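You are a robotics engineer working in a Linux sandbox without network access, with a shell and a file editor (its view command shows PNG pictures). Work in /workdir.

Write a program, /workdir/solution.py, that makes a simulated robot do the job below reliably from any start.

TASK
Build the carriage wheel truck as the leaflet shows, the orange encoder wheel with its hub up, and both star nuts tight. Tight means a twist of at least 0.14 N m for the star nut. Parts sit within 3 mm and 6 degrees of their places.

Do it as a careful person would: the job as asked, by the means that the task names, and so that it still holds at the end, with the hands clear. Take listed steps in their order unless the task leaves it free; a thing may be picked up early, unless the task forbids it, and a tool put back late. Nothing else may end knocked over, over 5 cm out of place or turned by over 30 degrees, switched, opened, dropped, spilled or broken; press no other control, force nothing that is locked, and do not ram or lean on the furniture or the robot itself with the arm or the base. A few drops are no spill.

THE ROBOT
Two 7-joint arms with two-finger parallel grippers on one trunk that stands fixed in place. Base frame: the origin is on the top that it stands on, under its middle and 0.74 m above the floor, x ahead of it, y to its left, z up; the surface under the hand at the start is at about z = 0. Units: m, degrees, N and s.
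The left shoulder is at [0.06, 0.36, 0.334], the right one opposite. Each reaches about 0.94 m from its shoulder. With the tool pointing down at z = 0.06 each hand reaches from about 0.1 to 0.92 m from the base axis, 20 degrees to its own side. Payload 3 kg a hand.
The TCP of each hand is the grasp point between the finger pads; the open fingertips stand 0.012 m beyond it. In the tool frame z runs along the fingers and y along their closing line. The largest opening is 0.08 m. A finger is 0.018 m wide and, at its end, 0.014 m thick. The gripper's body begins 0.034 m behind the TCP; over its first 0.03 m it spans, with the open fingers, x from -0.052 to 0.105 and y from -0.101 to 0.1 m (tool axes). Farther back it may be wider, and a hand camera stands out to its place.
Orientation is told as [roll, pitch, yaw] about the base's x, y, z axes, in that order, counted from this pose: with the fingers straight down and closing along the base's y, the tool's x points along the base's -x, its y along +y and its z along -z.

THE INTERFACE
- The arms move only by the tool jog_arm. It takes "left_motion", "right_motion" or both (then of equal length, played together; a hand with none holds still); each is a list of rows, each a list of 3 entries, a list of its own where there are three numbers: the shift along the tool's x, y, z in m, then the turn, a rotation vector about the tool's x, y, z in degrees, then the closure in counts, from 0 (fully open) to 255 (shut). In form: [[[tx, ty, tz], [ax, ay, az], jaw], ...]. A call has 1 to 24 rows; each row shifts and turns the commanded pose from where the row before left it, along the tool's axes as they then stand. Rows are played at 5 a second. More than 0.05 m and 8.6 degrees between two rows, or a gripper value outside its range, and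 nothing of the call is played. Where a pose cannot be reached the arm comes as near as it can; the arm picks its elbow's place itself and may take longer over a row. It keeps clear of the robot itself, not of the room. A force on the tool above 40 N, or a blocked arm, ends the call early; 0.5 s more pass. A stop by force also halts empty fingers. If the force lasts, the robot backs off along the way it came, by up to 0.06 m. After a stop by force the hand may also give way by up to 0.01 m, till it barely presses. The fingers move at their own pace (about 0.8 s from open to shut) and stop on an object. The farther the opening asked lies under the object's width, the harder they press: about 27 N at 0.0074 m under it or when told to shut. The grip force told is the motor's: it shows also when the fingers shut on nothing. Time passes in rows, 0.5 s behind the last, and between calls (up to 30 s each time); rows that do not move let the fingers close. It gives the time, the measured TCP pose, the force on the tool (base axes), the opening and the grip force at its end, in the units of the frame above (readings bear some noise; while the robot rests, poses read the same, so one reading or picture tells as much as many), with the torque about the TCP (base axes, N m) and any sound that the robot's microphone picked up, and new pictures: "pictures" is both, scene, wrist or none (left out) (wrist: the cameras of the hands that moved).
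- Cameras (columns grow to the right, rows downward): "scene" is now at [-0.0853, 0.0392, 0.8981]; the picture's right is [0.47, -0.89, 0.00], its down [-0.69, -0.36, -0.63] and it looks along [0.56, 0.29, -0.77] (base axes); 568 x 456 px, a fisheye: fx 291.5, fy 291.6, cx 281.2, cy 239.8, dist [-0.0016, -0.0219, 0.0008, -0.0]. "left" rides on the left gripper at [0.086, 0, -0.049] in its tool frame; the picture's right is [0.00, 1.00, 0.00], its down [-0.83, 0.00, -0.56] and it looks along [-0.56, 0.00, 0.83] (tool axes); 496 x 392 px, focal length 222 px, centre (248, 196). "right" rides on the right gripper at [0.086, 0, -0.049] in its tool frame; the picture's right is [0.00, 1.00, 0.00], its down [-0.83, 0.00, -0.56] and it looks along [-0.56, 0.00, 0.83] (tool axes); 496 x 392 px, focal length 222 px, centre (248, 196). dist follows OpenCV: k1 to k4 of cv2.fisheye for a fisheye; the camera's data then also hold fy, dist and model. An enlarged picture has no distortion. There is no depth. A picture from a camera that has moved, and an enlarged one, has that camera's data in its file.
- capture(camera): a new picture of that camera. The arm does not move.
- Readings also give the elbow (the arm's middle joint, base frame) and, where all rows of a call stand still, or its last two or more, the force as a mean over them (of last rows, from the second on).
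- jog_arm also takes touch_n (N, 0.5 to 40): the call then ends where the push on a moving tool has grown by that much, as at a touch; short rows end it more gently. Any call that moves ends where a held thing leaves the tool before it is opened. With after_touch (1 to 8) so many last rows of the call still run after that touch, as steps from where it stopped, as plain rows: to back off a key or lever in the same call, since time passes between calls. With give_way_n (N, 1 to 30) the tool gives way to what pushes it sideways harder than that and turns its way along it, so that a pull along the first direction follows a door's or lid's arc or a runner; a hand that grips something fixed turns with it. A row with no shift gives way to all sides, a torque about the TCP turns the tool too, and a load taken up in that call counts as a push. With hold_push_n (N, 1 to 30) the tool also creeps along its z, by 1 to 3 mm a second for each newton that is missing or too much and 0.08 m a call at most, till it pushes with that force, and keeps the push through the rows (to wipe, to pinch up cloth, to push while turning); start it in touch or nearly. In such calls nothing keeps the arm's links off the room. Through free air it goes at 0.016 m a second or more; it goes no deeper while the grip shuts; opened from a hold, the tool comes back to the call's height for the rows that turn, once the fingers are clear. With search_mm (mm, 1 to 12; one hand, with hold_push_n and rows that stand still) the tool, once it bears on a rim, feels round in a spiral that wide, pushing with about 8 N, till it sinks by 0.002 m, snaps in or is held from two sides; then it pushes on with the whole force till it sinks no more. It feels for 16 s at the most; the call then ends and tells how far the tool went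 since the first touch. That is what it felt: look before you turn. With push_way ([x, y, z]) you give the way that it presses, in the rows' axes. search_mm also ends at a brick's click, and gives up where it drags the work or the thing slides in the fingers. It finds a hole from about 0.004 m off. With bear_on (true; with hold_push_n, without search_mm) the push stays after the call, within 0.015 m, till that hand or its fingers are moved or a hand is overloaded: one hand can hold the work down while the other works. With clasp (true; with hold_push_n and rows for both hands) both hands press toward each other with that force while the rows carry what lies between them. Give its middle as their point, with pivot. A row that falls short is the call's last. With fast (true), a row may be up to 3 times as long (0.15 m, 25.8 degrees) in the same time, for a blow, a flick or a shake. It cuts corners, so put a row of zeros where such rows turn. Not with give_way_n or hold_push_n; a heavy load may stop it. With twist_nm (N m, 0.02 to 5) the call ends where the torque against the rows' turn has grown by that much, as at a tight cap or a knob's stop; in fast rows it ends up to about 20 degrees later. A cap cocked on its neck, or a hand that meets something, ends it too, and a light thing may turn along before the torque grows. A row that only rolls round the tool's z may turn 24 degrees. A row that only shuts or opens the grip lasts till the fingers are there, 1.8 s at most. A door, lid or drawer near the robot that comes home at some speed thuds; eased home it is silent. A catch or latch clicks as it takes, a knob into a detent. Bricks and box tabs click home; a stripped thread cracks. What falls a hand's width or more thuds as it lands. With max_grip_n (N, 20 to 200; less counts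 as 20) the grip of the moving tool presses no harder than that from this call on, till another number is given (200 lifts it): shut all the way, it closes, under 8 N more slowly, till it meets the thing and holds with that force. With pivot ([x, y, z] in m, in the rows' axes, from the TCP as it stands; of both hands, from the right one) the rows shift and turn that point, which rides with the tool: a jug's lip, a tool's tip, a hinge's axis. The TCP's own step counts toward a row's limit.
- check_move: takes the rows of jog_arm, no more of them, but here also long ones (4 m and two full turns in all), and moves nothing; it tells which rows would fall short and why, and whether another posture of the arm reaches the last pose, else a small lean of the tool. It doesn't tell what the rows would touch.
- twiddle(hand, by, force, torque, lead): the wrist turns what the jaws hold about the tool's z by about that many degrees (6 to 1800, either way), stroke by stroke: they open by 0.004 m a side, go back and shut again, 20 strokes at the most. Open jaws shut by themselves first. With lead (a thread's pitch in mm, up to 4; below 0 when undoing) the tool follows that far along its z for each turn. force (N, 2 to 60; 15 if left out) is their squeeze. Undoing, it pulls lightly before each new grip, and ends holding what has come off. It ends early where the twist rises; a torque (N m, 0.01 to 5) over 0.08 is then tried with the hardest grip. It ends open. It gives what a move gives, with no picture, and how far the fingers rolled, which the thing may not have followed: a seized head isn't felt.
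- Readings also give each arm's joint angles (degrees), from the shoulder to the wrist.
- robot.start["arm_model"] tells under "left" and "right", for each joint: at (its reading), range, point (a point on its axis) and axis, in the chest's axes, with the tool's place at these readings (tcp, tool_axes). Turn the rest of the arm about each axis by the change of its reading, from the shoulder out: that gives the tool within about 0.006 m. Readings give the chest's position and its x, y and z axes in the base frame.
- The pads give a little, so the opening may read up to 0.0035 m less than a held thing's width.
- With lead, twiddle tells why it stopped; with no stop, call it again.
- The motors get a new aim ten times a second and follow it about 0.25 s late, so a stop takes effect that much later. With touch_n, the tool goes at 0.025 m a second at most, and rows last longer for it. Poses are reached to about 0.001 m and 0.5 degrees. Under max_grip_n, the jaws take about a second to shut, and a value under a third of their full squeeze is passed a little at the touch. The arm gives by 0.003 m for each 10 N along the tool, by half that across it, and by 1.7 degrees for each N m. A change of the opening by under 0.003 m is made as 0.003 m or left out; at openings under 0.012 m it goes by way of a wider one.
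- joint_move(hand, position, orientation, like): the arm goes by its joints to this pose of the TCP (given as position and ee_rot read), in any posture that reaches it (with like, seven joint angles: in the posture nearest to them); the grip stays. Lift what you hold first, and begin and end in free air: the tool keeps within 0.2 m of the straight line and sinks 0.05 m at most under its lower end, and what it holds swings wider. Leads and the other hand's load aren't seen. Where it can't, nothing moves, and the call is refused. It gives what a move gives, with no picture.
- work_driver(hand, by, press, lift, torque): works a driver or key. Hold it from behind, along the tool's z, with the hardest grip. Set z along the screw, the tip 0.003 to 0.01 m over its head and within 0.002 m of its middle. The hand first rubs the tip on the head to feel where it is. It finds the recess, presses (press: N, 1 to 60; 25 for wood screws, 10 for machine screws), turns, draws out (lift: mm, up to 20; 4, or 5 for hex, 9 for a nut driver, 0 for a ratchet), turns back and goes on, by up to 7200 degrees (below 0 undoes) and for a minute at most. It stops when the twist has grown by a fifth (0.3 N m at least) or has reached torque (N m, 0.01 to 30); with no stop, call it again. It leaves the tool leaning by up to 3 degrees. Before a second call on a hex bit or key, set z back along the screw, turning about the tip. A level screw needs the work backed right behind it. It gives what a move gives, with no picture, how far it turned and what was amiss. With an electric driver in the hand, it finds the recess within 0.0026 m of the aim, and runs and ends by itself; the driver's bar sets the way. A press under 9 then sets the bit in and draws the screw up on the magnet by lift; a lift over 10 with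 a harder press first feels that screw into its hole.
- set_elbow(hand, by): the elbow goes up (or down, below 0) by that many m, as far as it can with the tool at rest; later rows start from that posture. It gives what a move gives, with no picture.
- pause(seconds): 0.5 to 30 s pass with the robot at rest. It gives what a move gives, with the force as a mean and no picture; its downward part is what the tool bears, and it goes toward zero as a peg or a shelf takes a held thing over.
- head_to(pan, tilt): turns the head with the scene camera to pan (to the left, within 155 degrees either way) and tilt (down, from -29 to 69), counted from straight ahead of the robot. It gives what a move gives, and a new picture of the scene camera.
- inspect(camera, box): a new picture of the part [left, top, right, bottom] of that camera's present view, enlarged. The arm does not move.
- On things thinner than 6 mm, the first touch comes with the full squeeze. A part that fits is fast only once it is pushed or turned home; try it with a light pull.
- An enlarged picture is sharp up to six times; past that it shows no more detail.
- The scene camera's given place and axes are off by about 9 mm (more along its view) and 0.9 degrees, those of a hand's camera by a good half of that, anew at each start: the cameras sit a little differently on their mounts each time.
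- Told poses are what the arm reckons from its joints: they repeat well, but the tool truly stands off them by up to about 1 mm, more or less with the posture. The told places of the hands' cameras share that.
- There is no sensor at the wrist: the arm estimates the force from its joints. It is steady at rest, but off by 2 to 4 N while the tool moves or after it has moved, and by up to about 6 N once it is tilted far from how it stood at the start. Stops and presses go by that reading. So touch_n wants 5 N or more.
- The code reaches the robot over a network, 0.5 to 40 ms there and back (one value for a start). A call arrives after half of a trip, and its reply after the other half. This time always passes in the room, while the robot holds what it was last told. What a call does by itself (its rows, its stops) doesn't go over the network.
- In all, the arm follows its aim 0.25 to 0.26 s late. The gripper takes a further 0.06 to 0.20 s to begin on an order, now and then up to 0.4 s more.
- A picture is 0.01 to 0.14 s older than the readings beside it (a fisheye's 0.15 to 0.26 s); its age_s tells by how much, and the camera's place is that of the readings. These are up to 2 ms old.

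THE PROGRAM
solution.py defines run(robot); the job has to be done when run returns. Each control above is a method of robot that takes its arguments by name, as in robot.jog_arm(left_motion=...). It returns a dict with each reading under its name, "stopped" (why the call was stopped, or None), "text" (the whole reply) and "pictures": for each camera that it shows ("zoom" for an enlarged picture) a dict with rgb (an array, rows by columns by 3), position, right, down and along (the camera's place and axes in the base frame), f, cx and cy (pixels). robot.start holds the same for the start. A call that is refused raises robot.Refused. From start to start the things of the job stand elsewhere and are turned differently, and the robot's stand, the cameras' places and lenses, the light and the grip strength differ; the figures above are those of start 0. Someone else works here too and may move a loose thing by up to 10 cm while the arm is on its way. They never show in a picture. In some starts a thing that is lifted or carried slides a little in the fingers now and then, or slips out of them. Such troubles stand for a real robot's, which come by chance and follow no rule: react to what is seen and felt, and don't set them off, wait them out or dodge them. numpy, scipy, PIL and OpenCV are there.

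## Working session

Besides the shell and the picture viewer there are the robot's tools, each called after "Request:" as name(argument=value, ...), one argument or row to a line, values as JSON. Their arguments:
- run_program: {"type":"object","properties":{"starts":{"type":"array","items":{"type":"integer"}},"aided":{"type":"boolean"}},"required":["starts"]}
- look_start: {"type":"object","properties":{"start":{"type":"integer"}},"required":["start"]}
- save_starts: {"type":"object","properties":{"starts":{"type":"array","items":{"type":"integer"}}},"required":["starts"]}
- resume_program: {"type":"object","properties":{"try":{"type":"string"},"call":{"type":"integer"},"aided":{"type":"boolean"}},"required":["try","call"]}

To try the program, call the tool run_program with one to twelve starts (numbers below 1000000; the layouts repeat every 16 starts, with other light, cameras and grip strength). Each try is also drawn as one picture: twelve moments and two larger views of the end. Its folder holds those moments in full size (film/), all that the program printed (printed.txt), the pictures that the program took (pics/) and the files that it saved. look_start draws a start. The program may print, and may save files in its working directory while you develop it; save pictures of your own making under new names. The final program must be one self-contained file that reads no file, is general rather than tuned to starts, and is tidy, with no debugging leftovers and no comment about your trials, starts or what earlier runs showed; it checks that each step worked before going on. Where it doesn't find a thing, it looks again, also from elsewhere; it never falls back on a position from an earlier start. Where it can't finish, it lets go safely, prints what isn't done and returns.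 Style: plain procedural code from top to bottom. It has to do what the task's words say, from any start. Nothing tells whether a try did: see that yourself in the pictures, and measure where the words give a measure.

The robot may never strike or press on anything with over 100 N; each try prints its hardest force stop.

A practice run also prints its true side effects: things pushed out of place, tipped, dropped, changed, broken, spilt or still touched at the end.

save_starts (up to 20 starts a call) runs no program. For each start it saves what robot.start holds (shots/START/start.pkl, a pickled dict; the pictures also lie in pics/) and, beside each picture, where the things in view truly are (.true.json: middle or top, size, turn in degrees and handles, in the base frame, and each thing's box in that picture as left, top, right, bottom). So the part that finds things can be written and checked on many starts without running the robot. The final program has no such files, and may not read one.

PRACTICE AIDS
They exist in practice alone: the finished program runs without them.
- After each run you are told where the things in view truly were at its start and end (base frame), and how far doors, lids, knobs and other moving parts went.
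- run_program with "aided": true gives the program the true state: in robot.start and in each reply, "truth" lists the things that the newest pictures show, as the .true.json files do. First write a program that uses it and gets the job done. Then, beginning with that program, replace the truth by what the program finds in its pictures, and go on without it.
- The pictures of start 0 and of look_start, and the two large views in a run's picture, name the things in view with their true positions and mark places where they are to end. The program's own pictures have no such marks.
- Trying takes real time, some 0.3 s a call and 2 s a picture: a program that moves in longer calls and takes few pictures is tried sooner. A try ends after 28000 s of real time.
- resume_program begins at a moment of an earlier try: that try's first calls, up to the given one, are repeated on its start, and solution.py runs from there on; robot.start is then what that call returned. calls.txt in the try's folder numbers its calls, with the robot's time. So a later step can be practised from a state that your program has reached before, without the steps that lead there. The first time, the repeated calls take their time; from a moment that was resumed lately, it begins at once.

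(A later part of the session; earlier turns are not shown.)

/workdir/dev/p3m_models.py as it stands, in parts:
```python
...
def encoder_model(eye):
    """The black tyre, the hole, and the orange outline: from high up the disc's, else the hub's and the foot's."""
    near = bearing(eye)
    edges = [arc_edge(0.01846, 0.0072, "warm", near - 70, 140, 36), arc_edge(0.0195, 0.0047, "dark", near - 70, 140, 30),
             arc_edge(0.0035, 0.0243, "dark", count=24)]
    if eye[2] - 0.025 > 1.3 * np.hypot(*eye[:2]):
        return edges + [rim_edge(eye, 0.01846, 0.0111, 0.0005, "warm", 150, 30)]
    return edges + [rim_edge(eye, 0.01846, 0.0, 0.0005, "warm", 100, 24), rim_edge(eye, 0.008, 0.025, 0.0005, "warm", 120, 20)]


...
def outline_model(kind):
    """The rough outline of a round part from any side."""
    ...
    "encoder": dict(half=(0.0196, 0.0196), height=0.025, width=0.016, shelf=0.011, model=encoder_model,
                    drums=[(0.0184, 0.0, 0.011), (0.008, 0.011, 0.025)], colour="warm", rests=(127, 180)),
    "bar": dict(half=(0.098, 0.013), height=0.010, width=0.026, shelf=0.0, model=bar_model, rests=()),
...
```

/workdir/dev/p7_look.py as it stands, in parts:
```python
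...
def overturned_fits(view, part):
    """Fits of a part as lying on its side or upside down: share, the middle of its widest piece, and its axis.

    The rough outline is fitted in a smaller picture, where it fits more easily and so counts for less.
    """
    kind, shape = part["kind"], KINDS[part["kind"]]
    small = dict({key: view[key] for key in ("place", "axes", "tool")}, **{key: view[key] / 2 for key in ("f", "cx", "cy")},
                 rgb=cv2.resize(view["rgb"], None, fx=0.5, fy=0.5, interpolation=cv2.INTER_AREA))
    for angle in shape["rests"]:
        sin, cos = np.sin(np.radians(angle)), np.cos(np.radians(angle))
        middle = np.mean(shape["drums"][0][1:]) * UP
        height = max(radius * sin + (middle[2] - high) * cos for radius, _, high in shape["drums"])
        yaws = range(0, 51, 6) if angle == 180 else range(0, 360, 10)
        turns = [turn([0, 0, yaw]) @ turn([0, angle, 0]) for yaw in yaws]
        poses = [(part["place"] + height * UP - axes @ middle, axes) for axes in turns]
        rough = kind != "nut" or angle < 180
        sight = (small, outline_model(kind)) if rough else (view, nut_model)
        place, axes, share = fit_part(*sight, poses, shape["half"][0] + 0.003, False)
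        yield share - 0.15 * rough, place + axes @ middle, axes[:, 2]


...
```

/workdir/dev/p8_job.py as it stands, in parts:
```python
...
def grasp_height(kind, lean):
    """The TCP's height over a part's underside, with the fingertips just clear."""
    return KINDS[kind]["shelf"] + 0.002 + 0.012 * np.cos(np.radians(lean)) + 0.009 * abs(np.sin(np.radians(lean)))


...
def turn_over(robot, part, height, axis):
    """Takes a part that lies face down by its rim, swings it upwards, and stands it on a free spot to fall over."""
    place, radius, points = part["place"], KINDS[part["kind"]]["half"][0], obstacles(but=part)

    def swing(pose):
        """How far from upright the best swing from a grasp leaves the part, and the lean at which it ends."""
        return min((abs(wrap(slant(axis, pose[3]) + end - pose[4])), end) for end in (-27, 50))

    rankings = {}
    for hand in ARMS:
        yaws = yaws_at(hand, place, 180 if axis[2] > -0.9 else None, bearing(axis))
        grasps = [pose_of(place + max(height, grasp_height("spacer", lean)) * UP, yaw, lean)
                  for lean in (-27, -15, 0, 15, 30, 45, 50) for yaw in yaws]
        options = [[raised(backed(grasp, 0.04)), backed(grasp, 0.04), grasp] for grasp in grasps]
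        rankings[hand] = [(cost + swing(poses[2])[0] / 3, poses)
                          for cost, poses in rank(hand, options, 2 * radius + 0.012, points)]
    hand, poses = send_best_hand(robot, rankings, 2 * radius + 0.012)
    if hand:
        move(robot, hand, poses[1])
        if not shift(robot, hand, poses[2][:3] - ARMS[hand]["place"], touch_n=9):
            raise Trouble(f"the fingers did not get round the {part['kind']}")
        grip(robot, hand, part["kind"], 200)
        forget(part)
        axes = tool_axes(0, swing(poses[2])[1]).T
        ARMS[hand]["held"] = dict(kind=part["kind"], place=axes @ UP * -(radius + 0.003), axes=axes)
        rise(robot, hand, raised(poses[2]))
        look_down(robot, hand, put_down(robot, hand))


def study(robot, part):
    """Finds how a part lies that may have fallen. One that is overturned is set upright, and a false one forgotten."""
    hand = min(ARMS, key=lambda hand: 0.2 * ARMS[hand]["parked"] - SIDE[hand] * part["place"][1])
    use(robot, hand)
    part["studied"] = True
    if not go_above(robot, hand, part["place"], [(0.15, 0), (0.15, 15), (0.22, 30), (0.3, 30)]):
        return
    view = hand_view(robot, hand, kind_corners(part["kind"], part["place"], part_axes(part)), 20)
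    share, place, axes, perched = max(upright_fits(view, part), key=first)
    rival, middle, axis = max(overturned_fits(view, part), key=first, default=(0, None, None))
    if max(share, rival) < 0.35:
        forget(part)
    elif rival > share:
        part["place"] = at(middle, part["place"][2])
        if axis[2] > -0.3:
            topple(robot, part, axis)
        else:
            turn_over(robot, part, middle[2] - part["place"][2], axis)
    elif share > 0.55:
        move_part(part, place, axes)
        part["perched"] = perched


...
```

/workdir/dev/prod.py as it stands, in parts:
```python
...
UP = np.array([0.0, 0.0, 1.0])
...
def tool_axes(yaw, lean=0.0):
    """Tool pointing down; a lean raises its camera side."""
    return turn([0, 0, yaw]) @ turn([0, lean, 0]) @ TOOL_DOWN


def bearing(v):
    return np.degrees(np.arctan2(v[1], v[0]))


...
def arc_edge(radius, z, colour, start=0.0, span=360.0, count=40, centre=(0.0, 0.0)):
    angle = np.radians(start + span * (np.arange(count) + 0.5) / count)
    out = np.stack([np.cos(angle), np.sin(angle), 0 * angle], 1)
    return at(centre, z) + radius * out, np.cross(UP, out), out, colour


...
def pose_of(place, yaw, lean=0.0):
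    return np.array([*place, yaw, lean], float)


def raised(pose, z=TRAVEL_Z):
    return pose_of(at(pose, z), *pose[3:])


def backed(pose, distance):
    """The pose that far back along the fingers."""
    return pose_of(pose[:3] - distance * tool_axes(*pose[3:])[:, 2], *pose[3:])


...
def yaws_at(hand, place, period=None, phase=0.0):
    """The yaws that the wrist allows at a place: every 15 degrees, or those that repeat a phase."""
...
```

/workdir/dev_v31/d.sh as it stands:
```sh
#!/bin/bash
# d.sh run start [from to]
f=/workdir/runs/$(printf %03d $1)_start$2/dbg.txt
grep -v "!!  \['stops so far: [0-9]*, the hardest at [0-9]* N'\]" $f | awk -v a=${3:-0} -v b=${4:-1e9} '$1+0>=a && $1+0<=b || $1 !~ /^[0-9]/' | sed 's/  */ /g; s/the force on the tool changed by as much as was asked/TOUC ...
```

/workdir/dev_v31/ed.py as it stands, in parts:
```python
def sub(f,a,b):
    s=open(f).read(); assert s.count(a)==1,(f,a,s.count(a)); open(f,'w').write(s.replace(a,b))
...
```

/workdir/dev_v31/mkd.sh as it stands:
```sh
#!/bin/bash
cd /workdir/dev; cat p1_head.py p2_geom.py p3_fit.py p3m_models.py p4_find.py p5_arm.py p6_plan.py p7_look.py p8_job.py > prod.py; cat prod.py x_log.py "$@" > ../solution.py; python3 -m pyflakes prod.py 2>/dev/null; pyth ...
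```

```bash
cd /workdir/dev; sed -n 331,620p p8_job.py; cat x_log.py x_drop3.py x_res.py
```

```text
        lower(robot, hand, bottom)
    return is_nut or arm["place"][2] < start - 0.016


def thread_on(robot, hand, seat, wary):
    """Brings the held part down over its stud. Where it meets the tip, it tries beside that spot.

    wary: first make sure that the plate has not been moved.
    """
    arm, held = ARMS[hand], ARMS[hand]["held"]
    poses = go_to_best(robot, hand, seat_options(hand, seat))
    if not poses:
        raise Trouble("the stud is out of reach with this grip")
    tip = seat_place(dict(seat, z=PIN_TOP if seat["kind"] == "encoder" else STUD_TOP))
    for offset in ((0, 0), (-1, 0), (1, 0), (-0.5, 1), (0.5, -1), (0.5, 1), (-0.5, -1), (-2, 0), (2, 0)):
        hover(robot, hand, tip + 0.008 * UP, poses[0][3])
        if wary and not plate_stays(robot, hand):
            return False
        if seat["kind"] == "bar":
            level_bar(robot, hand)
        aim(robot, hand, held["place"], tip + turn([0, 0, poses[0][3]]) @ (0.0014 * at(offset, 2)), 0.0003)
        clear = arm["place"][2] + 0.005
        if goes_on(robot, hand, tip, poses[1][2]):
            return True
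        shift(robot, hand, (clear - arm["place"][2]) * UP)
    return False


def level_bar(robot, hand):
    """Turns the held bar level and along the plate by small corrections."""
    arm = ARMS[hand]
    for _ in range(5):
        along = arm["axes"] @ arm["held"]["axes"][:, 0]
        miss = wrap(WORLD["plate"][1] - bearing(along), 180) * UP + np.degrees(along[2]) * np.cross(UP, along)
        if abs(miss[2]) < 0.2 and np.hypot(*miss[:2]) < 0.6:
            break
        jog(robot, hand, [[[0, 0, 0], (0.7 * np.clip(miss, -4, 4) @ arm["axes"]).tolist(), arm["jaw"]]])
        settle(robot)


def let_go(robot, hand):
    """Opens the fingers a little and rises."""
    arm = ARMS[hand]
    arm["held"] = None
    set_jaws(robot, hand, arm["opening"] + 0.0095)
    rise(robot, hand, raised(arm["pose"]))


def put_on(robot, hand, seat):
    """Puts the held part on its stud."""
    for attempt in range(3):
        before = seat_place(seat)
        if attempt:
            see_plate(robot, hand)
        if thread_on(robot, hand, seat, attempt == 0 or apart(before, seat_place(seat)) > 0.004):
            let_go(robot, hand)
            seat["filled"] = True
            return
        rise(robot, hand, raised(ARMS[hand]["pose"]))
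    raise Trouble(f"the {seat['kind']} does not go on")


def put_down(robot, hand):
    """Stands the held part on a free spot of the table. Returns that spot."""
    arm, held, points = ARMS[hand], ARMS[hand]["held"], obstacles()
    size = KINDS[held["kind"]]["half"][0]
    spots = [np.array([x, y, 0]) for x in np.arange(0.15, 0.5, 0.03) for y in np.arange(-0.3, 0.31, 0.03)]
    spots.sort(key=lambda spot: apart(spot, (0.33, 0.05 * SIDE[hand])) * 0.25
               - min(0.08, np.hypot(*(points[:, :2] - spot[:2]).T).min() - size))
    for spot in spots[:12]:
        options = [holding_pose(held, spot, yaw) for yaw in yaws_at(hand, spot)]
        options = [[raised(pose), pose] for pose in options if clearance([pose], 0.08, points, held) > 0.008]
        poses = go_to_best(robot, hand, rank(hand, options, arm["opening"] + 0.012, points))
        if poses:
            move(robot, hand, raised(poses[1], poses[1][2] + 0.02))
            shift(robot, hand, -0.026 * UP, touch_n=7)
            WORLD["loose"].append(new_part(held["kind"], spot, bearing(arm["axes"] @ held["axes"][:, 0]), 2.0))
            let_go(robot, hand)
            return spot
    raise Trouble("there is no free spot")


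def recover(robot):
    """After trouble: nothing in the fingers, and the hands above everything."""
    settle(robot)
    WORLD["measured_by"] = None
    for hand, arm in ARMS.items():
        if not arm["parked"]:
            held = arm["held"]
            if held and (is_empty(hand) or underside(hand)[2] < support(underside(hand)) + 0.004):
                WORLD["lost"], arm["held"] = (hand, arm["place"]), None
                WORLD["dropped"].add(held["kind"])
                set_jaws(robot, hand, max(open_width(held["kind"]), arm["opening"] + 0.012))
            if arm["place"][2] < TRAVEL_Z - 0.005:
                rise(robot, hand, raised(backed(arm["pose"], 0.06 * (arm["place"][2] < 0.04))))
            if arm["held"]:
                put_down(robot, hand)


def find_lost(robot, seat):
    """Looks for a part that has left the fingers: on its stud, round about, and over the whole table."""
    (hand, spot), kind = WORLD["lost"], seat["kind"]
    WORLD["lost"] = None
    use(robot, hand)
    if apart(spot, seat_place(seat)) < 0.03 and see_seat(robot, hand, seat) is not None:
        seat["filled"] = True
        return
    for _ in range(2):
        look_down(robot, hand, spot)
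        if len(likely_parts(kind)) == wanted(kind):
            return
    survey(robot)


def seat_height(robot, hand, seat):
    """How far above its seat a part is. One that two looks do not show on its stud counts as lost."""
    for _ in range(2):
        height = see_seat(robot, hand, seat)
        if height is not None:
            return height
        shun(hand, ARMS[hand]["pose"])
    seat["filled"], WORLD["lost"] = False, (hand, seat_place(seat))
    WORLD["dropped"].add(seat["kind"])
    raise Trouble(f"the {seat['kind']} is not on its stud")


# ---------------------------------------------------------------- the nuts
# The wrist's torque reading is too rough to tell 0.14 N m, so the grip sets the twist: at NUT_GRIP the
# pads slip over the star's points at over twice that. A nut that no longer follows the fingers is tight.

NUT_GRIP = 26


def turning_options(hand, seat):
    """Ranked ways to turn a nut: above it, and round it at the start and the end of a stroke.

    A stroke is an odd number of half points, so a picture tells whether the star has followed it.
    """
    place, points, ranked = seat_place(seat), obstacles(), []
    for lean in (0, 15, 30):
        starts = [pose_of(place + grasp_height("nut", lean) * UP, yaw, lean) for yaw in yaws_at(hand, place)]
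        for stroke in (2.5 * STAR, 1.5 * STAR, 0.5 * STAR):
            options = [[raised(start), start, start - pose_of((0, 0, 0), stroke)] for start in starts]
            ranked += [(cost + 150 / stroke, poses) for cost, poses in rank(hand, options, open_width("nut"), points)]
    return sorted(ranked, key=first)


def go_over_nut(robot, seat):
    """Takes a hand over a nut. Returns the hand, the nut's height over its seat, and the poses that turn it."""
    costs = {hand: min([cost for cost, _ in turning_options(hand, seat)] + [99]) for hand in ARMS}
    for hand in sorted(ARMS, key=lambda hand: costs[hand] + 0.3 * ARMS[hand]["parked"]):
        use(robot, hand)
        set_jaws(robot, hand, open_width("nut"))
        height = seat_height(robot, hand, seat)
        poses = go_to_best(robot, hand, turning_options(hand, seat))
        if poses:
            return hand, height, poses
    raise Trouble("the nut is out of reach")


def turn_nut(robot, hand, stroke):
    """One clockwise stroke, which follows the thread down."""
    arm = ARMS[hand]
    if not grip(robot, hand, "nut", NUT_GRIP):
        set_jaws(robot, hand, open_width("nut"))
        raise Trouble("the nut is not between the fingers")
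    count = int(np.ceil(stroke / 8.5))
    step = -UP @ arm["axes"] * stroke / count
    turned = jog(robot, hand, [[(step / 360 * PITCH).tolist(), step.tolist(), arm["jaw"]]] * count)
    set_jaws(robot, hand, open_width("nut"))
    if not turned:
        raise Trouble("a stroke was stopped")


def tighten(robot, seat):
    """Runs a nut down its stud until it is tight. Returns the hand that did it."""
    hand, height, (_, start, end) = go_over_nut(robot, seat)
    stroke = start[3] - end[3]
    move(robot, hand, raised(start, start[2] + height + 0.02))
    settle(robot)
    aim(robot, hand, np.zeros(3), start[:3] + (height + 0.018) * UP, 0.0004)
    if not shift(robot, hand, -0.018 * UP, touch_n=9):
        raise Trouble("the fingers did not get round the nut")
    yaw = None
    for _ in range(int((height / PITCH + 3) * 360 / stroke)):
        settle(robot)
        nut = new_part("nut", seat_place(seat) + height * UP, 0.0, 1.0)
        if not see_part(robot, hand, nut, 0.003):
            raise Trouble("the nut is not to be seen")
        if yaw is not None and abs(wrap(nut["yaw"] - yaw, STAR)) < 6:
            rise(robot, hand, raised(ARMS[hand]["pose"]))
            return hand
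        turn_nut(robot, hand, stroke)
        yaw, height = nut["yaw"], max(0.0, height - stroke / 360 * PITCH)
        move(robot, hand, raised(start, start[2] + height))
    raise Trouble("the nut does not get tight")


# ---------------------------------------------------------------- the job

def set_up(robot):
    """What is known at the outset: the arms, and the seats in the leaflet's order."""
    for hand in SIDE:
        ARMS[hand] = dict(jaw=0, held=None, parked=False, calibrated=False, shunned=np.zeros((0, 5)),
                          mount=(CAMERA_PLACE, CAMERA_AXES), lens=robot.start["pictures"][hand])
    layers = [("spacer", 0.014), ("wheel", 0.024), ("spacer", 0.042)]
    seats = [(kind, stud, z) for kind, z in layers for stud in (-1, 1)]
    seats += [("encoder", 0, 0.026), ("bar", 0, 0.052), ("nut", -1, 0.062), ("nut", 1, 0.062)]
    WORLD.update(plate=None, measured_by=None, leaflet=None, leeway=0.0, head_error=np.zeros(3),
                 loose=[], lost=None, dropped=set(),
                 seats=[dict(kind=kind, stud=stud, z=z, filled=False, done=False) for kind, stud, z in seats])
    note(robot.start)


def clear_view(robot):
    """Takes the arms from where they start to their sides of the table."""
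    for hand in sorted(ARMS, key=lambda hand: -SIDE[hand] * ARMS[hand]["place"][1]):
        high = raised(ARMS[hand]["pose"], 0.4)
        move(robot, hand, high, pose_of((min(high[0], 0.5), *high[1:3]), *high[3:]), park_pose(hand))
        ARMS[hand]["parked"] = True


def find_things(robot):
    """Finds the plate and the parts, and corrects the head camera's findings by the plate."""
    WORLD["plate"] = None
    survey(robot)
    by_head = WORLD["plate"]
    look_about(robot, lambda: WORLD["plate"])
    if WORLD["plate"] is None:
        raise Trouble("the plate was not found")
    hand = "left" if WORLD["plate"][0][1] > 0 else "right"
    use(robot, hand)
    see_plate(robot, hand)
    if by_head and apart(WORLD["plate"][0], by_head[0]) < 0.04:
        error = WORLD["head_error"] = at(WORLD["plate"][0] - by_head[0], 0.0)
        WORLD["leaflet"] = WORLD["leaflet"] and (WORLD["leaflet"][0] + error, WORLD["leaflet"][1])
        for part in WORLD["loose"]:
            part["place"] = part["place"] + error


def fill(robot, seat):
    """Puts one part in its place, and makes sure that it is down."""
    if WORLD["lost"]:
        find_lost(robot, seat)
    if not seat["filled"]:
        put_on(robot, pick(robot, seat), seat)
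    hand = tighten(robot, seat) if seat["kind"] == "nut" else min(ARMS, key=lambda hand: ARMS[hand]["parked"])
    if seat_height(robot, hand, seat) > (0.002 if seat["kind"] == "nut" else 0.005):
        raise Trouble(f"the {seat['kind']} is not down")
    seat["done"], WORLD["leeway"] = True, 0.0


def withdraw(robot):
    """Leaves the hands empty and clear of the work."""
    recover(robot)
    for hand in ARMS:
        park(robot, hand)


def persist(robot, step, *arguments):
    """Does a step, clearing up and trying anew after trouble. Tells whether it was done."""
    for attempt in range(10):
        try:
            if attempt:
                recover(robot)
            step(robot, *arguments)
            return True
        except (Trouble, robot.Refused) as trouble:
            print(f"Trouble: {trouble}.")
            for hand, arm in ARMS.items():
                shun(hand, arm["pose"])
    return False


def run(robot):
    set_up(robot)
    if persist(robot, clear_view) and persist(robot, find_things):
        for seat in WORLD["seats"]:
            if not persist(robot, fill, seat):
                break
    if not persist(robot, withdraw):
        for hand, arm in ARMS.items():
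            if arm["held"]:
                lower(robot, hand, 0.015)
                set_jaws(robot, hand, open_width(arm["held"]["kind"]))
                shift(robot, hand, 0.09 * UP)
    missing = [seat["kind"] for seat in WORLD["seats"] if not seat["done"]]
    print("Not done: " + ", ".join(missing) + "." if missing else "The truck is built and both star nuts are tight.")


import pickle,functools,traceback,time,builtins,re
np.set_printoptions(suppress=True,precision=2,linewidth=220)
LOG=[];CTX=[];DBG=[];ST=dict(t=0,checks=0,truth=[],calls=0)
def dbg(*a): DBG.append('%6.1f #%d '%(ST['t'],ST['calls'])+'  '*len(CTX)+' '.join(str(x) for x in a))
def print(*a):
    dbg('>>>',*a)
    builtins.print('%.0f'%ST['t'],*a)
def _ctx(name,after=None,quiet=False):
    f=globals()[name]
    def g(*a,**k):
        if not quiet: dbg(name,*[x if isinstance(x,str) else (x.get('kind'),x.get('stud','')) for x in a if isinstance(x,(str,dict)) and (isinstance(x,str) or 'kind' in x)])
        CTX.append(name)
        try: r=f(*a,**k)
        finally: CTX.pop()
        if after: after(r,*a,**k)
        return r
    globals()[name]=g
def _pose(p): return '[%.1f %.1f %.1f y%.1f l%.1f]'%(*(p[:3]*1000),*p[3:])
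_note=note
def note(r):
    ST['t']=r.get('time_s',ST['t']);ST['truth']=r.get('truth') or ST['truth']
    ex=[l for l in r['text'].split('\n') if l and not l.startswith(('left_','right_','chest','head pan','time_s','truth','stops so far')) and 'joints allow' not in l and 'picture' not in l]
    r2=_note(r)
    if ex or r.get('stopped'):
        dbg('!!',r.get('stopped') if r.get('stopped') and not any(r['stopped'] in e for e in ex) else '',[e[:230].replace("; the commanded pose now lies on the row's line, as far along as the tool got",'') for e in ex],[(_pose(a['pose']),a['opening'],r[h+'_force']) for h,a in ARMS.items() if not a['parked']])
    ST['last']=r
    for h in ARMS: ST['low']=min(ST.get('low',9),r[h+'_elbow'][2])
    return r2
_hv=hand_view
def hand_view(robot,hand,*a,**k):
    v=_hv(robot,hand,*a,**k);arm=ARMS[hand]
    LOG.append(dict(v,tag='/'.join(CTX[-2:]),h=hand,t=ST['t'],mount=arm['mount'],held=arm['held'] and dict(arm['held']),plate=WORLD['plate'],fits=[]));v['id']=len(LOG)-1
    return v
_fp=fit_pose
def fit_pose(sights,*a,**k):
    r=_fp(sights,*a,**k)
    if 'id' in sights[0][0]: LOG[sights[0][0]['id']]['fits'].append(r)
    return r
def _sh(): return 'v%d sh %s'%(len(LOG)-1,' '.join('%.2f'%f[2] for f in LOG[-1]['fits'][-2:]))
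for n in ('survey','look_about','pick','put_on','put_down','recover','tighten','look_down','find_lost','fill','let_go','thread_on','topple','turn_over'): _ctx(n)
_ctx('study',lambda r,rb,p:dbg('studied',p['kind'],p['place']*1000,'up',p['tilt'][:,2],p['perched'],'v%d'%(len(LOG)-1),' '.join('%.2f'%f[2] for f in LOG[-1]['fits'])))
_of=overturned_fits
def overturned_fits(v,p):
    r=list(_of(v,p));dbg('fits',p['kind'],p['place']*1000,'v%d'%v['id'],' '.join('%.2f'%f[2] for f in LOG[-1]['fits']),[((f[1]*1000).round(),f[2].round(2)) for f in r]);return r
_ctx('take_stock',lambda r,*a:dbg('stock',len(LOG)-1,' '.join('%s(%.0f,%.0f)%.1f'%(p['kind'][:3],*(p['place'][:2]*1000),p['score']) for p in r)),True)
_ctx('calibrate',lambda r,rb,h:dbg('calibrated',h,(ARMS[h]['mount'][0]-CAMERA_PLACE)*1000,turn_vector(ARMS[h]['mount'][1]@CAMERA_AXES.T),_sh()),True)
_ctx('see_plate',lambda r,rb,h:dbg('plate',h,WORLD['plate'][0]*1000,'%.2f'%WORLD['plate'][1],_sh()),True)
_ctx('see_part',lambda r,rb,h,p,*a:dbg('part',r,p['kind'],p['place']*1000,'%.1f'%p['yaw'],_sh()),True)
_ctx('see_held',lambda r,rb,h:dbg('held',r,ARMS[h]['held']['place']*1000,'lean %.1f'%upright_lean(ARMS[h]['held']),'skew %.2f'%bearing(tool_axes(0,upright_lean(ARMS[h]['held']))@ARMS[h]['held']['axes'][:,0]),'w',ARMS[h]['opening'],_sh()),True)
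_ctx('see_seat',lambda r,rb,h,s:dbg('seat',s['kind'],None if r is None else '%.2f'%(r*1000),'v%d sh %.2f'%(len(LOG)-1,max(f[2] for f in LOG[-1]['fits']))),True)
_ctx('go_to_best',lambda r,rb,h,k:dbg('goto',h,r and _pose(r[-1]),'of',len(k),'checks',ST['checks'],'elbows',[np.round(np.array(ST['last'][x+'_elbow'])*100).astype(int).tolist() for x in ARMS]),True)
_ctx('plate_stays',lambda r,rb,h:dbg('stays',r,(LOG[-1]['fits'][-1][0]-WORLD['plate'][0])@tool_axes(ARMS[h]['pose'][3])*1000,_sh()),True)
_ctx('lower',lambda r,rb,h,z,*a:dbg('lowered',_pose(ARMS[h]['pose']),'to %.1f'%(z*1e3)),True)
_ctx('slide_bar',lambda r,rb,p,s:dbg('slid to',p['place']*1000,p['yaw']))
_ctx('aim',lambda r,rb,h,p,t,tol:dbg('aim',(ARMS[h]['place']+ARMS[h]['axes']@p-t)*1000),True)
class _R:
    def __init__(s,r): s.r=r;s.start=r.start;s.Refused=r.Refused
    def __getattr__(s,n):
        f=getattr(s.r,n)
        def g(**k):
            r=f(**k);ST['calls']+=1
            if n=='twiddle': dbg('twiddle',_pose(ARMS[k['hand']]['pose']),'->',r[k['hand']+'_position'],r[k['hand']+'_moment'])
            if n=='check_move':
                ST['checks']+=1
                if 'short' in r['text'] and VERBOSE: dbg('chk',r['text'][:230])
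            return r
        return g
VERBOSE=False
_run=run
def run(robot):
    t0=time.time()
    try: _run(_R(robot))
    except Exception: DBG.append(traceback.format_exc());raise
    finally:
        builtins.print('real %.0f cpu %.0f pics %d checks %d calls %d elbow %.2f'%(time.time()-t0,time.process_time(),len(LOG),ST['checks'],ST['calls'],ST.get('low',9)))
        for v in LOG: v['rgb']=cv2.imencode('.jpg',v['rgb'],[1,97,cv2.IMWRITE_JPEG_SAMPLING_FACTOR,cv2.IMWRITE_JPEG_SAMPLING_FACTOR_444])[1]
        pickle.dump(LOG,open('log.pkl','wb'));open('dbg.txt','w').write('\n'.join(DBG)+'\n')


# experiment: tumble parts, then set them upright again
import random
def truths(robot,k):
    T=[t for c in ('scene','left','right') for t in robot.capture(camera=c).get('truth',[]) if k in t['name'] and (k!='wheel' or 'groo' in t['name'])]
    return sorted({(int(t['centre'][0]*1e3),int(t['centre'][1]*1e3),int(t['centre'][2]*1e3),t.get('tilt')) for t in T})
def tumble(robot,k,R):
    seat=[s for s in WORLD['seats'] if s['kind']==k][0]
    if WORLD['lost']: find_lost(robot,seat)
    h=pick(robot,seat);a=ARMS[h];pts=obstacles()
    spots=[np.array([x,y,0]) for x in np.arange(.2,.45,.03) for y in np.arange(-.3,.31,.03)]
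    spots.sort(key=lambda s:-min(.07,np.hypot(*(pts[:,:2]-s[:2]).T).min())+R.random()*.03)
    lean=R.uniform(70,100)
    for p in spots[:6]:
        for yaw in sorted(yaws_at(h,p),key=lambda y:abs(y-heading(h,p)-SIDE[h]*-100)):
            g=[pose_of(at(p,.16),yaw,0),pose_of(at(p,.16),yaw,lean),pose_of(at(p,.11),yaw,lean)]
            if clearance(steps(a['pose'],g,.02,10),a['opening'],pts)>.01 and not why_not(robot,h,g): break
        else: continue
        break
    else: raise Trouble('no tumble')
    move(robot,h,*g)
    w=int(255*(1-(a['opening']+0.012)/0.08));held=a['held'];a['held']=None
    jog(robot,h,[[[0,0,0],[0,0,0],w]]*4);jog(robot,h,[[[0,0,0],[0,0,0],255]]);a['jaw']=255
    move(robot,h,g[1],g[0]);a['held']=held
    print('TUMBLE',k,int(lean),'at',p[:2],truths(robot,k))
    recover(robot)
def right(robot,k):
    seat=[s for s in WORLD['seats'] if s['kind']==k][0]
    if WORLD['lost']: find_lost(robot,seat)
    ps=find_kind(robot,k)
    if len(ps)<wanted(k): survey(robot);ps=find_kind(robot,k)
    print('  RIGHTED',[tuple((p['place']*1e3).astype(int).tolist()) for p in ps],truths(robot,k))
def _run(robot):
    set_up(robot);R=random.Random(int(robot.start['left_position'][0]*1e4)+SEED)
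    clear_view(robot);find_things(robot)
    for k in ORDER:
        if persist(robot,tumble,k,R): persist(robot,right,k)
    persist(robot,withdraw)
_sv=survey
def survey(robot):
    if not ST.get('res'):
        ST['res']=1
        for s in WORLD['seats'][:FILLED]: s['filled']=s['done']=True
        WORLD['dropped']|=set(DROPPED)
    return _sv(robot)
_fl=fill
def fill(robot,seat):
    i=[k for k,s in enumerate(WORLD['seats']) if s is seat][0]
    if FILLED<=i<UPTO: _fl(robot,seat)
_run2=run
def run(robot):
    if not all(h in (robot.start.get('pictures') or {}) for h in SIDE):
        robot.start['pictures']={h:robot.capture(camera=h)['pictures'][h] for h in SIDE}
    _run2(robot)
```

```bash
cd /workdir/dev; cp -r /workdir/dev /workdir/dev_v34; cat > e40.py <<'EOF'
from ed import *
sub('p3m_models.py','''    near = bearing(eye)
    edges = [arc_edge(0.01846, 0.0072,''','''    near = bearing(eye)
    if eye[2] < 0:
        return [arc_edge(0.01846, 0.0039, "warm", near - 70, 140, 36), arc_edge(0.0195, 0.0064, "dark", near - 70, 140, 30),
                arc_edge(0.0035, 0.0003, "dark", count=24), arc_edge(0.0182, 0.0002, "warm", near + 105, 150, 30)]
    edges = [arc_edge(0.01846, 0.0072,''')
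sub('p3m_models.py','rests=(127, 180)','rests=(90, 127, 180)')
sub('p7_look.py','''        rough = kind != "nut" or angle < 180
        sight = (small, outline_model(kind)) if rough else (view, nut_model)''','''        rough = angle < 180
        sight = (small, outline_model(kind)) if rough else (view, shape["model"])''')
sub('p8_job.py','''        if axis[2] > -0.3:
''','''        if axis[2] > -0.3 and part["kind"] != "encoder":
''')
sub('p8_job.py','''        yaws = yaws_at(hand, place, 180 if axis[2] > -0.9 else None, bearing(axis))
        grasps = [pose_of(place + max(height, grasp_height("spacer", lean)) * UP, yaw, lean)
                  for lean in (-27, -15, 0, 15, 30, 45, 50) for yaw in yaws]
        options = [[raised(backed(grasp, 0.04)), backed(grasp, 0.04), grasp] for grasp in grasps]
        rankings[hand] = [(cost + swing(poses[2])[0] / 3, poses)
''','''        yaws = (*yaws_at(hand, place), *yaws_at(hand, place, 180, bearing(axis)))
        grasps = [pose_of(place + max(height, grasp_height("spacer", lean)) * UP, yaw, lean)
                  for lean in (-27, -15, 0, 15, 30, 45, 50) for yaw in yaws if skew(yaw) < 0.4]
        options = [[raised(backed(grasp, 0.04)), backed(grasp, 0.04), grasp] for grasp in grasps]
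        rankings[hand] = [(cost + swing(poses[2])[0] / 3 + 20 * skew(poses[2][3]), poses)
''')
sub('p8_job.py','''    def swing(pose):
''','''    def skew(yaw):
        return abs(axis @ tool_axes(yaw)[:, 1])

    def swing(pose):
''')
EOF
PYTHONPATH=. python3 e40.py; ./mkd.sh; cat t_f.py; W=220 ./d.sh 034 55 | grep -n -i -E "fits|studied|TUMBLE|RIGHTED" | head -40
```

```text
1792 prod.py
import sys
exec(open('prod.py').read());from lm import *
np.set_printoptions(suppress=True,precision=2,linewidth=200)
def overlay(v,model,p,ax,s=1.5):
    im=cv2.resize(v['rgb'],None,fx=s,fy=s,interpolation=cv2.INTER_CUBIC)
    for _,px,n,c in drawn_edges(v,model,p,ax):
        for q in px: cv2.circle(im,(int(q[0]*s*16-8),int(q[1]*s*16-8)),12,(255,0,0),-1,cv2.LINE_AA,4)
    return im
_fp=fit_part;F=[]
def fit_part(view,model,*a):
    r=_fp(view,model,*a);F.append((r[2],view,model,r[0],r[1]));return r
ims=[];C={}
for a in sys.argv[1:]:
    r,s,i,kind,x,y,*z=a.split(':');r,s,i=int(r),int(s),int(i)
    if (r,s) not in C: C[r,s]=load(r,s)
    v=C[r,s][i];F.clear()
    p=new_part(kind,np.array([float(x),float(y),float(z[0]) if z else 0])/1000,0,2)
    u=list(upright_fits(v,p));n=len(F);o=list(overturned_fits(v,p))
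    print(a,'up',['%.2f'%f[0] for f in u],'over',[('%.2f'%f[0],(f[1]*1000).round(1),f[2].round(2)) for f in o])
    ims.append(overlay(*max(F[n:],key=first)[1:]))
grid(ims,3,540)grep: /workdir/runs/028_start55/dbg.txt: No such file or directory
```

```bash
cd /workdir/dev; cat d.sh lm.py; for s in 48 53 55 50 51 52 54; do [ -d ../runs/034_start$s ] && { echo == $s; grep -E "fits encoder|TUMBLE encoder|RIGHTED" ../runs/034_start$s/dbg.txt | cut -c1-260; }; done; ls ../runs | grep -E "^03[234]"
```

```text
#!/bin/bash
# d.sh run start [from to]
f=/workdir/runs/$(printf %03d $1)_start$2/dbg.txt
grep -v "!!  \['stops so far: [0-9]*, the hardest at [0-9]* N'\]" $f | awk -v a=${3:-0} -v b=${4:-1e9} '$1+0>=a && $1+0<=b || $1 !~ /^[0-9]/' | sed 's/  */ /g; s/the force on the tool changed by as much as was asked/TOUCH/; s/stopped in row/row/' | cut -c1-${W:-200}
import sys,glob,pickle,numpy as np,cv2
def grid(ims,cols,size=None,out='/workdir/pics/m.png'):
    size=size or 496
    hh=int(size*392/496)
    rows=(len(ims)+cols-1)//cols
    G=np.zeros((hh*rows,size*cols,3),np.uint8)
    for i,a in enumerate(ims):
        s=min(size/a.shape[1],hh/a.shape[0]); a=cv2.resize(a,None,fx=s,fy=s,interpolation=cv2.INTER_AREA)
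        G[hh*(i//cols):,size*(i%cols):][:a.shape[0],:a.shape[1]]=a
    cv2.imwrite(out,G[...,::-1])
def load(run,start):
    L=pickle.load(open(f'/workdir/runs/{run:03d}_start{start}/log.pkl','rb'))
    for v in L:
        if v['rgb'].ndim<3: v['rgb']=cv2.imdecode(v['rgb'],1)
    return L
== 48
  73.5 #108 >>> TUMBLE encoder 86 at [ 0.38 -0.3 ] [(478, -357, 13, 126)]
  83.6 #119   fits encoder [ 481.5 -354.5    0. ] v15 0.19 0.23 0.26 0.25 0.47 [(array([ 482., -352.,   18.]), array([-0.59, -0.54, -0.6 ])), (array([ 480., -354.,   19.]), array([ 0., -0., -1.]))]
 110.9 #144   fits encoder [ 180. -100.    0.] v18 0.98 0.98 0.98 0.43 0.38 [(array([ 180., -103.,   18.]), array([-0.67,  0.44, -0.6 ])), (array([180., -97.,  19.]), array([ 0., -0., -1.]))]
 110.9 #147 >>>   RIGHTED [(179, -95, 0)] [(180, -95, 13, 0)]
 277.5 #267 >>>   RIGHTED [(194, 124, 0), (196, 240, 0)] [(193, 124, 8, 0), (195, 239, 8, 0)]
 340.8 #323 >>>   RIGHTED [(409, 120, 0), (299, -136, 0)] [(300, -136, 9, 0), (410, 120, 9, 180)]
 346.0 #327     fits encoder [191.4 -84.2   0. ] v45 0.12 0.14 0.85 0.72 0.50 [(array([ 184., -101.,   18.]), array([-0.8 , -0.02, -0.6 ])), (array([ 185., -101.,   19.]), array([-0., -0., -1.]))]
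 385.4 #405 >>> TUMBLE encoder 78 at [ 0.35 -0.24] [(340, -218, 13, 126)]
 396.3 #416   fits encoder [ 339.3 -212.7    0. ] v53 0.23 0.22 0.27 0.55 0.54 [(array([ 339., -212.,   18.]), array([ 0.1 , -0.79, -0.6 ])), (array([ 338., -214.,   19.]), array([ 0., -0., -1.]))]
 423.4 #441   fits encoder [173. -70.   0.] v56 0.94 0.94 0.94 0.73 0.83 [(array([171., -73.,  18.]), array([ 0.77,  0.21, -0.6 ])), (array([173., -67.,  19.]), array([ 0., -0., -1.]))]
 423.4 #444 >>>   RIGHTED [(173, -65, 0)] [(174, -66, 13, 0)]
 588.7 #560 >>>   RIGHTED [(196, 239, 0), (192, -158, 0)] [(193, -158, 8, 0), (195, 239, 8, 0)]
 595.7 #564     fits encoder [176.   -71.08   0.  ] v74 0.97 0.96 0.96 0.38 0.40 [(array([168., -70.,  18.]), array([ 0.77, -0.21, -0.6 ])), (array([167., -71.,  19.]), array([ 0.,  0., -1.]))]
 640.5 #608     fits encoder [180. -30.   0.] v80 0.91 0.91 0.91 0.64 0.42 [(array([181., -37.,  18.]), array([ 0.56,  0.57, -0.6 ])), (array([180., -31.,  19.]), array([ 0.,  0., -1.]))]
 676.4 #640 >>> TUMBLE encoder 91 at [ 0.44 -0.27] [(343, -150, 13, 0)]
 687.4 #651   fits encoder [ 344.  -153.9    0. ] v88 0.86 0.86 0.86 0.86 0.35 [(array([ 336., -155.,   18.]), array([ 0.03,  0.8 , -0.6 ])), (array([ 335., -154.,   19.]), array([ 0., -0., -1.]))]
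 687.4 #654 >>>   RIGHTED [(342, -150, 0)] [(343, -150, 13, 0)]
 850.9 #828 >>>   RIGHTED [(305, 464, 0), (294, -194, 0), (144, 69, 0)] [(145, 70, 5, 0), (295, -195, 5, 0), (306, 465, 5, 0), (513, 182, 8, 90)]
== 53
  60.6 #72 >>> TUMBLE encoder 72 at [0.2  0.27] [(160, 320, 13, 125)]
  85.0 #93   fits encoder [165.  320.1   0. ] v13 0.17 0.22 0.27 0.29 0.67 [(array([165., 315.,  18.]), array([-0.52,  0.61, -0.6 ])), (array([164., 317.,  19.]), array([ 0., -0., -1.]))]
 105.4 #110 >>>   RIGHTED [(164, 315, 0)] [(160, 320, 13, 125)]
 264.0 #240 >>>   RIGHTED [(207, 146, 0), (300, 252, 0)] [(207, 147, 8, 0), (300, 252, 8, 0)]
 331.6 #295 >>>   RIGHTED [(417, 222, 0), (281, -250, 0)] []
 346.0 #303     fits encoder [164.   316.03   0.  ] v42 0.29 0.26 0.23 0.30 0.67 [(array([165., 316.,  18.]), array([-0.52,  0.61, -0.6 ])), (array([164., 317.,  19.]), array([ 0.,  0., -1.]))]
 413.5 #386       fits encoder [167. 320.   0.] v45 0.24 0.26 0.28 0.28 0.67 [(array([164., 317.,  18.]), array([-0.52,  0.61, -0.6 ])), (array([163., 318.,  19.]), array([ 0.,  0., -1.]))]
 497.1 #474       fits encoder [167. 320.   0.] v48 0.25 0.26 0.29 0.33 0.67 [(array([164., 317.,  18.]), array([-0.52,  0.61, -0.6 ])), (array([163., 318.,  19.]), array([ 0.,  0., -1.]))]
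 570.6 #563       fits encoder [167. 320.   0.] v51 0.20 0.22 0.28 0.33 0.67 [(array([164., 317.,  18.]), array([-0.52,  0.61, -0.6 ])), (array([163., 318.,  19.]), array([ 0.,  0., -1.]))]
 654.4 #652       fits encoder [167. 320.   0.] v54 0.25 0.23 0.29 0.25 0.67 [(array([164., 317.,  18.]), array([-0.52,  0.61, -0.6 ])), (array([163., 318.,  19.]), array([ 0.,  0., -1.]))]
 731.3 #741       fits encoder [167. 320.   0.] v57 0.23 0.23 0.30 0.34 0.67 [(array([164., 317.,  18.]), array([-0.52,  0.6 , -0.6 ])), (array([163., 318.,  19.]), array([ 0.,  0., -1.]))]
 814.8 #830       fits encoder [167. 320.   0.] v60 0.20 0.21 0.33 0.35 0.67 [(array([164., 317.,  18.]), array([-0.52,  0.61, -0.6 ])), (array([163., 318.,  19.]), array([ 0.,  0., -1.]))]
 898.5 #919       fits encoder [167. 320.   0.] v63 0.22 0.23 0.31 0.30 0.67 [(array([164., 317.,  18.]), array([-0.52,  0.61, -0.6 ])), (array([163., 317.,  19.]), array([ 0.,  0., -1.]))]
 974.5 #1008       fits encoder [167. 320.   0.] v66 0.23 0.33 0.29 0.28 0.67 [(array([164., 317.,  18.]), array([-0.52,  0.61, -0.6 ])), (array([163., 317.,  19.]), array([ 0.,  0., -1.]))]
1048.1 #1097       fits encoder [167. 320.   0.] v69 0.25 0.28 0.19 0.33 0.67 [(array([164., 317.,  18.]), array([-0.52,  0.61, -0.6 ])), (array([163., 318.,  19.]), array([ 0.,  0., -1.]))]
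1307.7 #1316 >>>   RIGHTED [(234, 181, 0), (300, 252, 0)] []
1318.8 #1326     fits encoder [164.   318.02   0.  ] v90 0.16 0.18 0.25 0.34 0.67 [(array([165., 315.,  18.]), array([-0.52,  0.61, -0.6 ])), (array([164., 317.,  19.]), array([ 0., -0., -1.]))]
1393.5 #1415       fits encoder [167. 320.   0.] v93 0.28 0.28 0.37 0.28 0.67 [(array([164., 317.,  18.]), array([-0.52,  0.61, -0.6 ])), (array([163., 318.,  19.]), array([ 0.,  0., -1.]))]
1470.4 #1504       fits encoder [167. 320.   0.] v96 0.22 0.23 0.28 0.34 0.67 [(array([164., 317.,  18.]), array([-0.52,  0.6 , -0.6 ])), (array([163., 318.,  19.]), array([ 0.,  0., -1.]))]
1547.0 #1593       fits encoder [167. 320.   0.] v99 0.24 0.23 0.28 0.33 0.67 [(array([164., 317.,  18.]), array([-0.52,  0.61, -0.6 ])), (array([163., 318.,  19.]), array([ 0.,  0., -1.]))]
1628.2 #1682       fits encoder [167. 320.   0.] v102 0.22 0.23 0.30 0.30 0.67 [(array([164., 317.,  18.]), array([-0.52,  0.61, -0.6 ])), (array([163., 318.,  19.]), array([ 0.,  0., -1.]))]
1707.7 #1771       fits encoder [167. 320.   0.] v105 0.23 0.23 0.31 0.26 0.67 [(array([164., 317.,  18.]), array([-0.52,  0.61, -0.6 ])), (array([163., 317.,  19.]), array([ 0.,  0., -1.]))]
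1782.1 #1860       fits encoder [167. 320.   0.] v108 0.24 0.20 0.30 0.25 0.67 [(array([164., 317.,  18.]), array([-0.52,  0.6 , -0.6 ])), (array([163., 318.,  19.]), array([ 0.,  0., -1.]))]
1859.0 #1949       fits encoder [167. 320.   0.] v111 0.23 0.28 0.31 0.33 0.67 [(array([164., 317.,  18.]), array([-0.52,  0.61, -0.6 ])), (array([163., 318.,  19.]), array([ 0.,  0., -1.]))]
1942.8 #2040       fits encoder [167. 320.   0.] v114 0.21 0.23 0.33 0.32 0.67 [(array([164., 317.,  18.]), array([-0.52,  0.61, -0.6 ])), (array([163., 318.,  19.]), array([ 0.,  0., -1.]))]
2018.3 #2129       fits encoder [167. 320.   0.] v117 0.22 0.27 0.30 0.28 0.67 [(array([164., 317.,  18.]), array([-0.52,  0.61, -0.6 ])), (array([163., 318.,  19.]), array([ 0.,  0., -1.]))]
2189.0 #2289 >>>   RIGHTED [(347, -81, 0), (352, 165, 0), (423, -220, 0), (315, -140, 0)] []
== 55
  57.4 #65 >>> TUMBLE encoder 90 at [ 0.2  -0.18] [(276, -141, 13, 0)]
  79.0 #85   fits encoder [ 275.  -142.4    0. ] v14 0.99 0.99 0.99 0.99 0.42 [(array([ 274., -149.,   18.]), array([ 0.74,  0.31, -0.6 ])), (array([ 274., -150.,   19.]), array([-0., -0., -1.]))]
  79.0 #88 >>>   RIGHTED [(275, -141, 0)] [(276, -141, 13, 0)]
 212.1 #194 >>>   RIGHTED [(406, 189, 0), (399, -161, 0)] [(400, -162, 8, 0), (406, 190, 8, 0)]
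 287.6 #252 >>>   RIGHTED [(405, 439, 0), (444, -332, 0)] [(405, 440, 9, 0), (445, -333, 9, 0)]
 292.7 #256     fits encoder [ 276.8 -143.4    0. ] v39 1.00 1.00 1.00 0.42 0.37 [(array([ 270., -146.,   18.]), array([-0.1 ,  0.79, -0.6 ])), (array([ 269., -146.,   19.]), array([ 0., -0., -1.]))]
 331.2 #333 >>> TUMBLE encoder 79 at [ 0.23 -0.15] [(420, -216, 13, 126)]
 341.4 #344   fits encoder [ 423.  -219.3    0. ] v47 0.18 0.25 0.30 0.65 0.66 [(array([ 422., -221.,   18.]), array([-0.44,  0.67, -0.6 ])), (array([ 422., -221.,   19.]), array([-0., -0., -1.]))]
 387.6 #377   fits encoder [ 266. -178.    0.] v50 1.00 1.00 1.00 1.00 0.57 [(array([ 263., -178.,   18.]), array([ 0.79, -0.12, -0.6 ])), (array([ 260., -181.,   19.]), array([ 0.,  0., -1.]))]
 387.6 #380 >>>   RIGHTED [(265, -176, 0)] [(266, -177, 13, 0)]
 558.8 #518 >>>   RIGHTED [(406, 189, 0), (390, -143, 0)] [(390, -144, 8, 0), (406, 190, 8, 0)]
 567.6 #522     fits encoder [ 269.88 -177.12    0.  ] v69 0.94 0.94 0.94 0.94 0.42 [(array([ 266., -183.,   18.]), array([ 0.6 ,  0.52, -0.6 ])), (array([ 267., -186.,   19.]), array([ 0.,  0., -1.]))]
 611.9 #579 >>> TUMBLE encoder 93 at [ 0.2  -0.15] [(225, -172, 18, 90)]
 631.4 #594   fits encoder [ 233.  -178.3    0. ] v77 0.16 0.18 0.14 0.20 0.19 [(array([ 228., -175.,   18.]), array([-0.46,  0.65, -0.6 ])), (array([ 228., -176.,   19.]), array([ 0., -0., -1.]))]
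 651.2 #609     fits encoder [ 232. -176.    0.] v78 0.13 0.26 0.23 0.21 0.30 [(array([ 229., -177.,   18.]), array([ 0.64, -0.48, -0.6 ])), (array([ 229., -177.,   19.]), array([ 0.,  0., -1.]))]
 690.9 #640     fits encoder [ 270. -175.    0.] v81 0.37 0.82 0.82 0.51 0.42 [(array([ 269., -175.,   18.]), array([ 0.77, -0.21, -0.6 ])), (array([ 268., -175.,   19.]), array([-0.,  0., -1.]))]
 690.9 #643 >>>   RIGHTED [(267, -175, 13)] [(269, -175, 13, 180)]
 852.4 #785 >>>   RIGHTED [(86, 118, 0), (325, 242, 0), (28, -86, 0), (167, -52, 0)] [(29, -86, 5, 0), (168, -51, 5, 0), (325, 244, 5, 0)]
== 50
  60.9 #58 >>> TUMBLE encoder 95 at [0.32 0.3 ] [(389, 118, 13, 126)]
  87.3 #79   fits encoder [390.5 113.3   0. ] v13 0.14 0.17 0.20 0.45 0.49 [(array([388., 112.,  18.]), array([ 0.11,  0.79, -0.6 ])), (array([387., 115.,  19.]), array([ 0.,  0., -1.]))]
 114.7 #104   fits encoder [391. 276.   0.] v16 0.95 0.95 0.95 0.95 0.45 [(array([385., 281.,  18.]), array([ 0.77,  0.2 , -0.6 ])), (array([389., 277.,  19.]), array([ 0.,  0., -1.]))]
 114.7 #107 >>>   RIGHTED [(390, 276, 0)] [(391, 276, 13, 0)]
 180.9 #165 >>>   RIGHTED [(148, 209, 0), (375, -279, 0)] [(148, 209, 8, 0), (375, -280, 8, 0)]
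 255.5 #231 >>>   RIGHTED [(114, 38, 0), (258, 272, 0)] []
 260.1 #235     fits encoder [390.  276.3   0. ] v35 1.00 1.00 1.00 1.00 0.37 [(array([383., 278.,  18.]), array([ 0.34, -0.72, -0.6 ])), (array([388., 276.,  19.]), array([ 0., -0., -1.]))]
 300.2 #276 >>> TUMBLE encoder 77 at [ 0.26 -0.27] []
 329.5 #294   fits encoder [ 195.9 -222.3    0. ] v43 0.19 0.26 0.29 0.32 0.29 [(array([ 195., -224.,   18.]), array([ 0.79, -0.15, -0.6 ])), (array([ 196., -225.,   19.]), array([-0.,  0., -1.]))]
 366.6 #322   fits encoder [ 266. -209.    0.] v46 1.00 1.00 1.00 1.00 0.57 [(array([ 262., -212.,   18.]), array([ 0.79, -0.09, -0.6 ])), (array([ 265., -209.,   19.]), array([ 0.,  0., -1.]))]
 366.6 #325 >>>   RIGHTED [(266, -207, 0)] []
 510.4 #432 >>>   RIGHTED [(398, -262, 0), (148, 209, 0)] []
 520.3 #436     fits encoder [ 264.3  -207.54    0.  ] v63 0.88 0.88 0.88 0.79 0.51 [(array([ 267., -213.,   18.]), array([ 0.48,  0.64, -0.6 ])), (array([ 266., -209.,   19.]), array([ 0.,  0., -1.]))]
 572.0 #484 >>> TUMBLE encoder 96 at [ 0.29 -0.21] []
 595.9 #499   fits encoder [ 381.2 -203.1    0. ] v71 0.20 0.37 0.38 0.39 0.69 [(array([ 375., -206.,   18.]), array([ 0.79,  0.12, -0.6 ])), (array([ 377., -206.,   19.]), array([ 0., -0., -1.]))]
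 595.9 #502 >>>   RIGHTED [(375, -205, 0)] []
 770.1 #779 >>>   RIGHTED [(458, 106, 0), (174, -203, 0), (339, 411, 0), (270, -209, 0)] []
032_start58
033_start51
034_start48
034_start50
034_start53
034_start55
```

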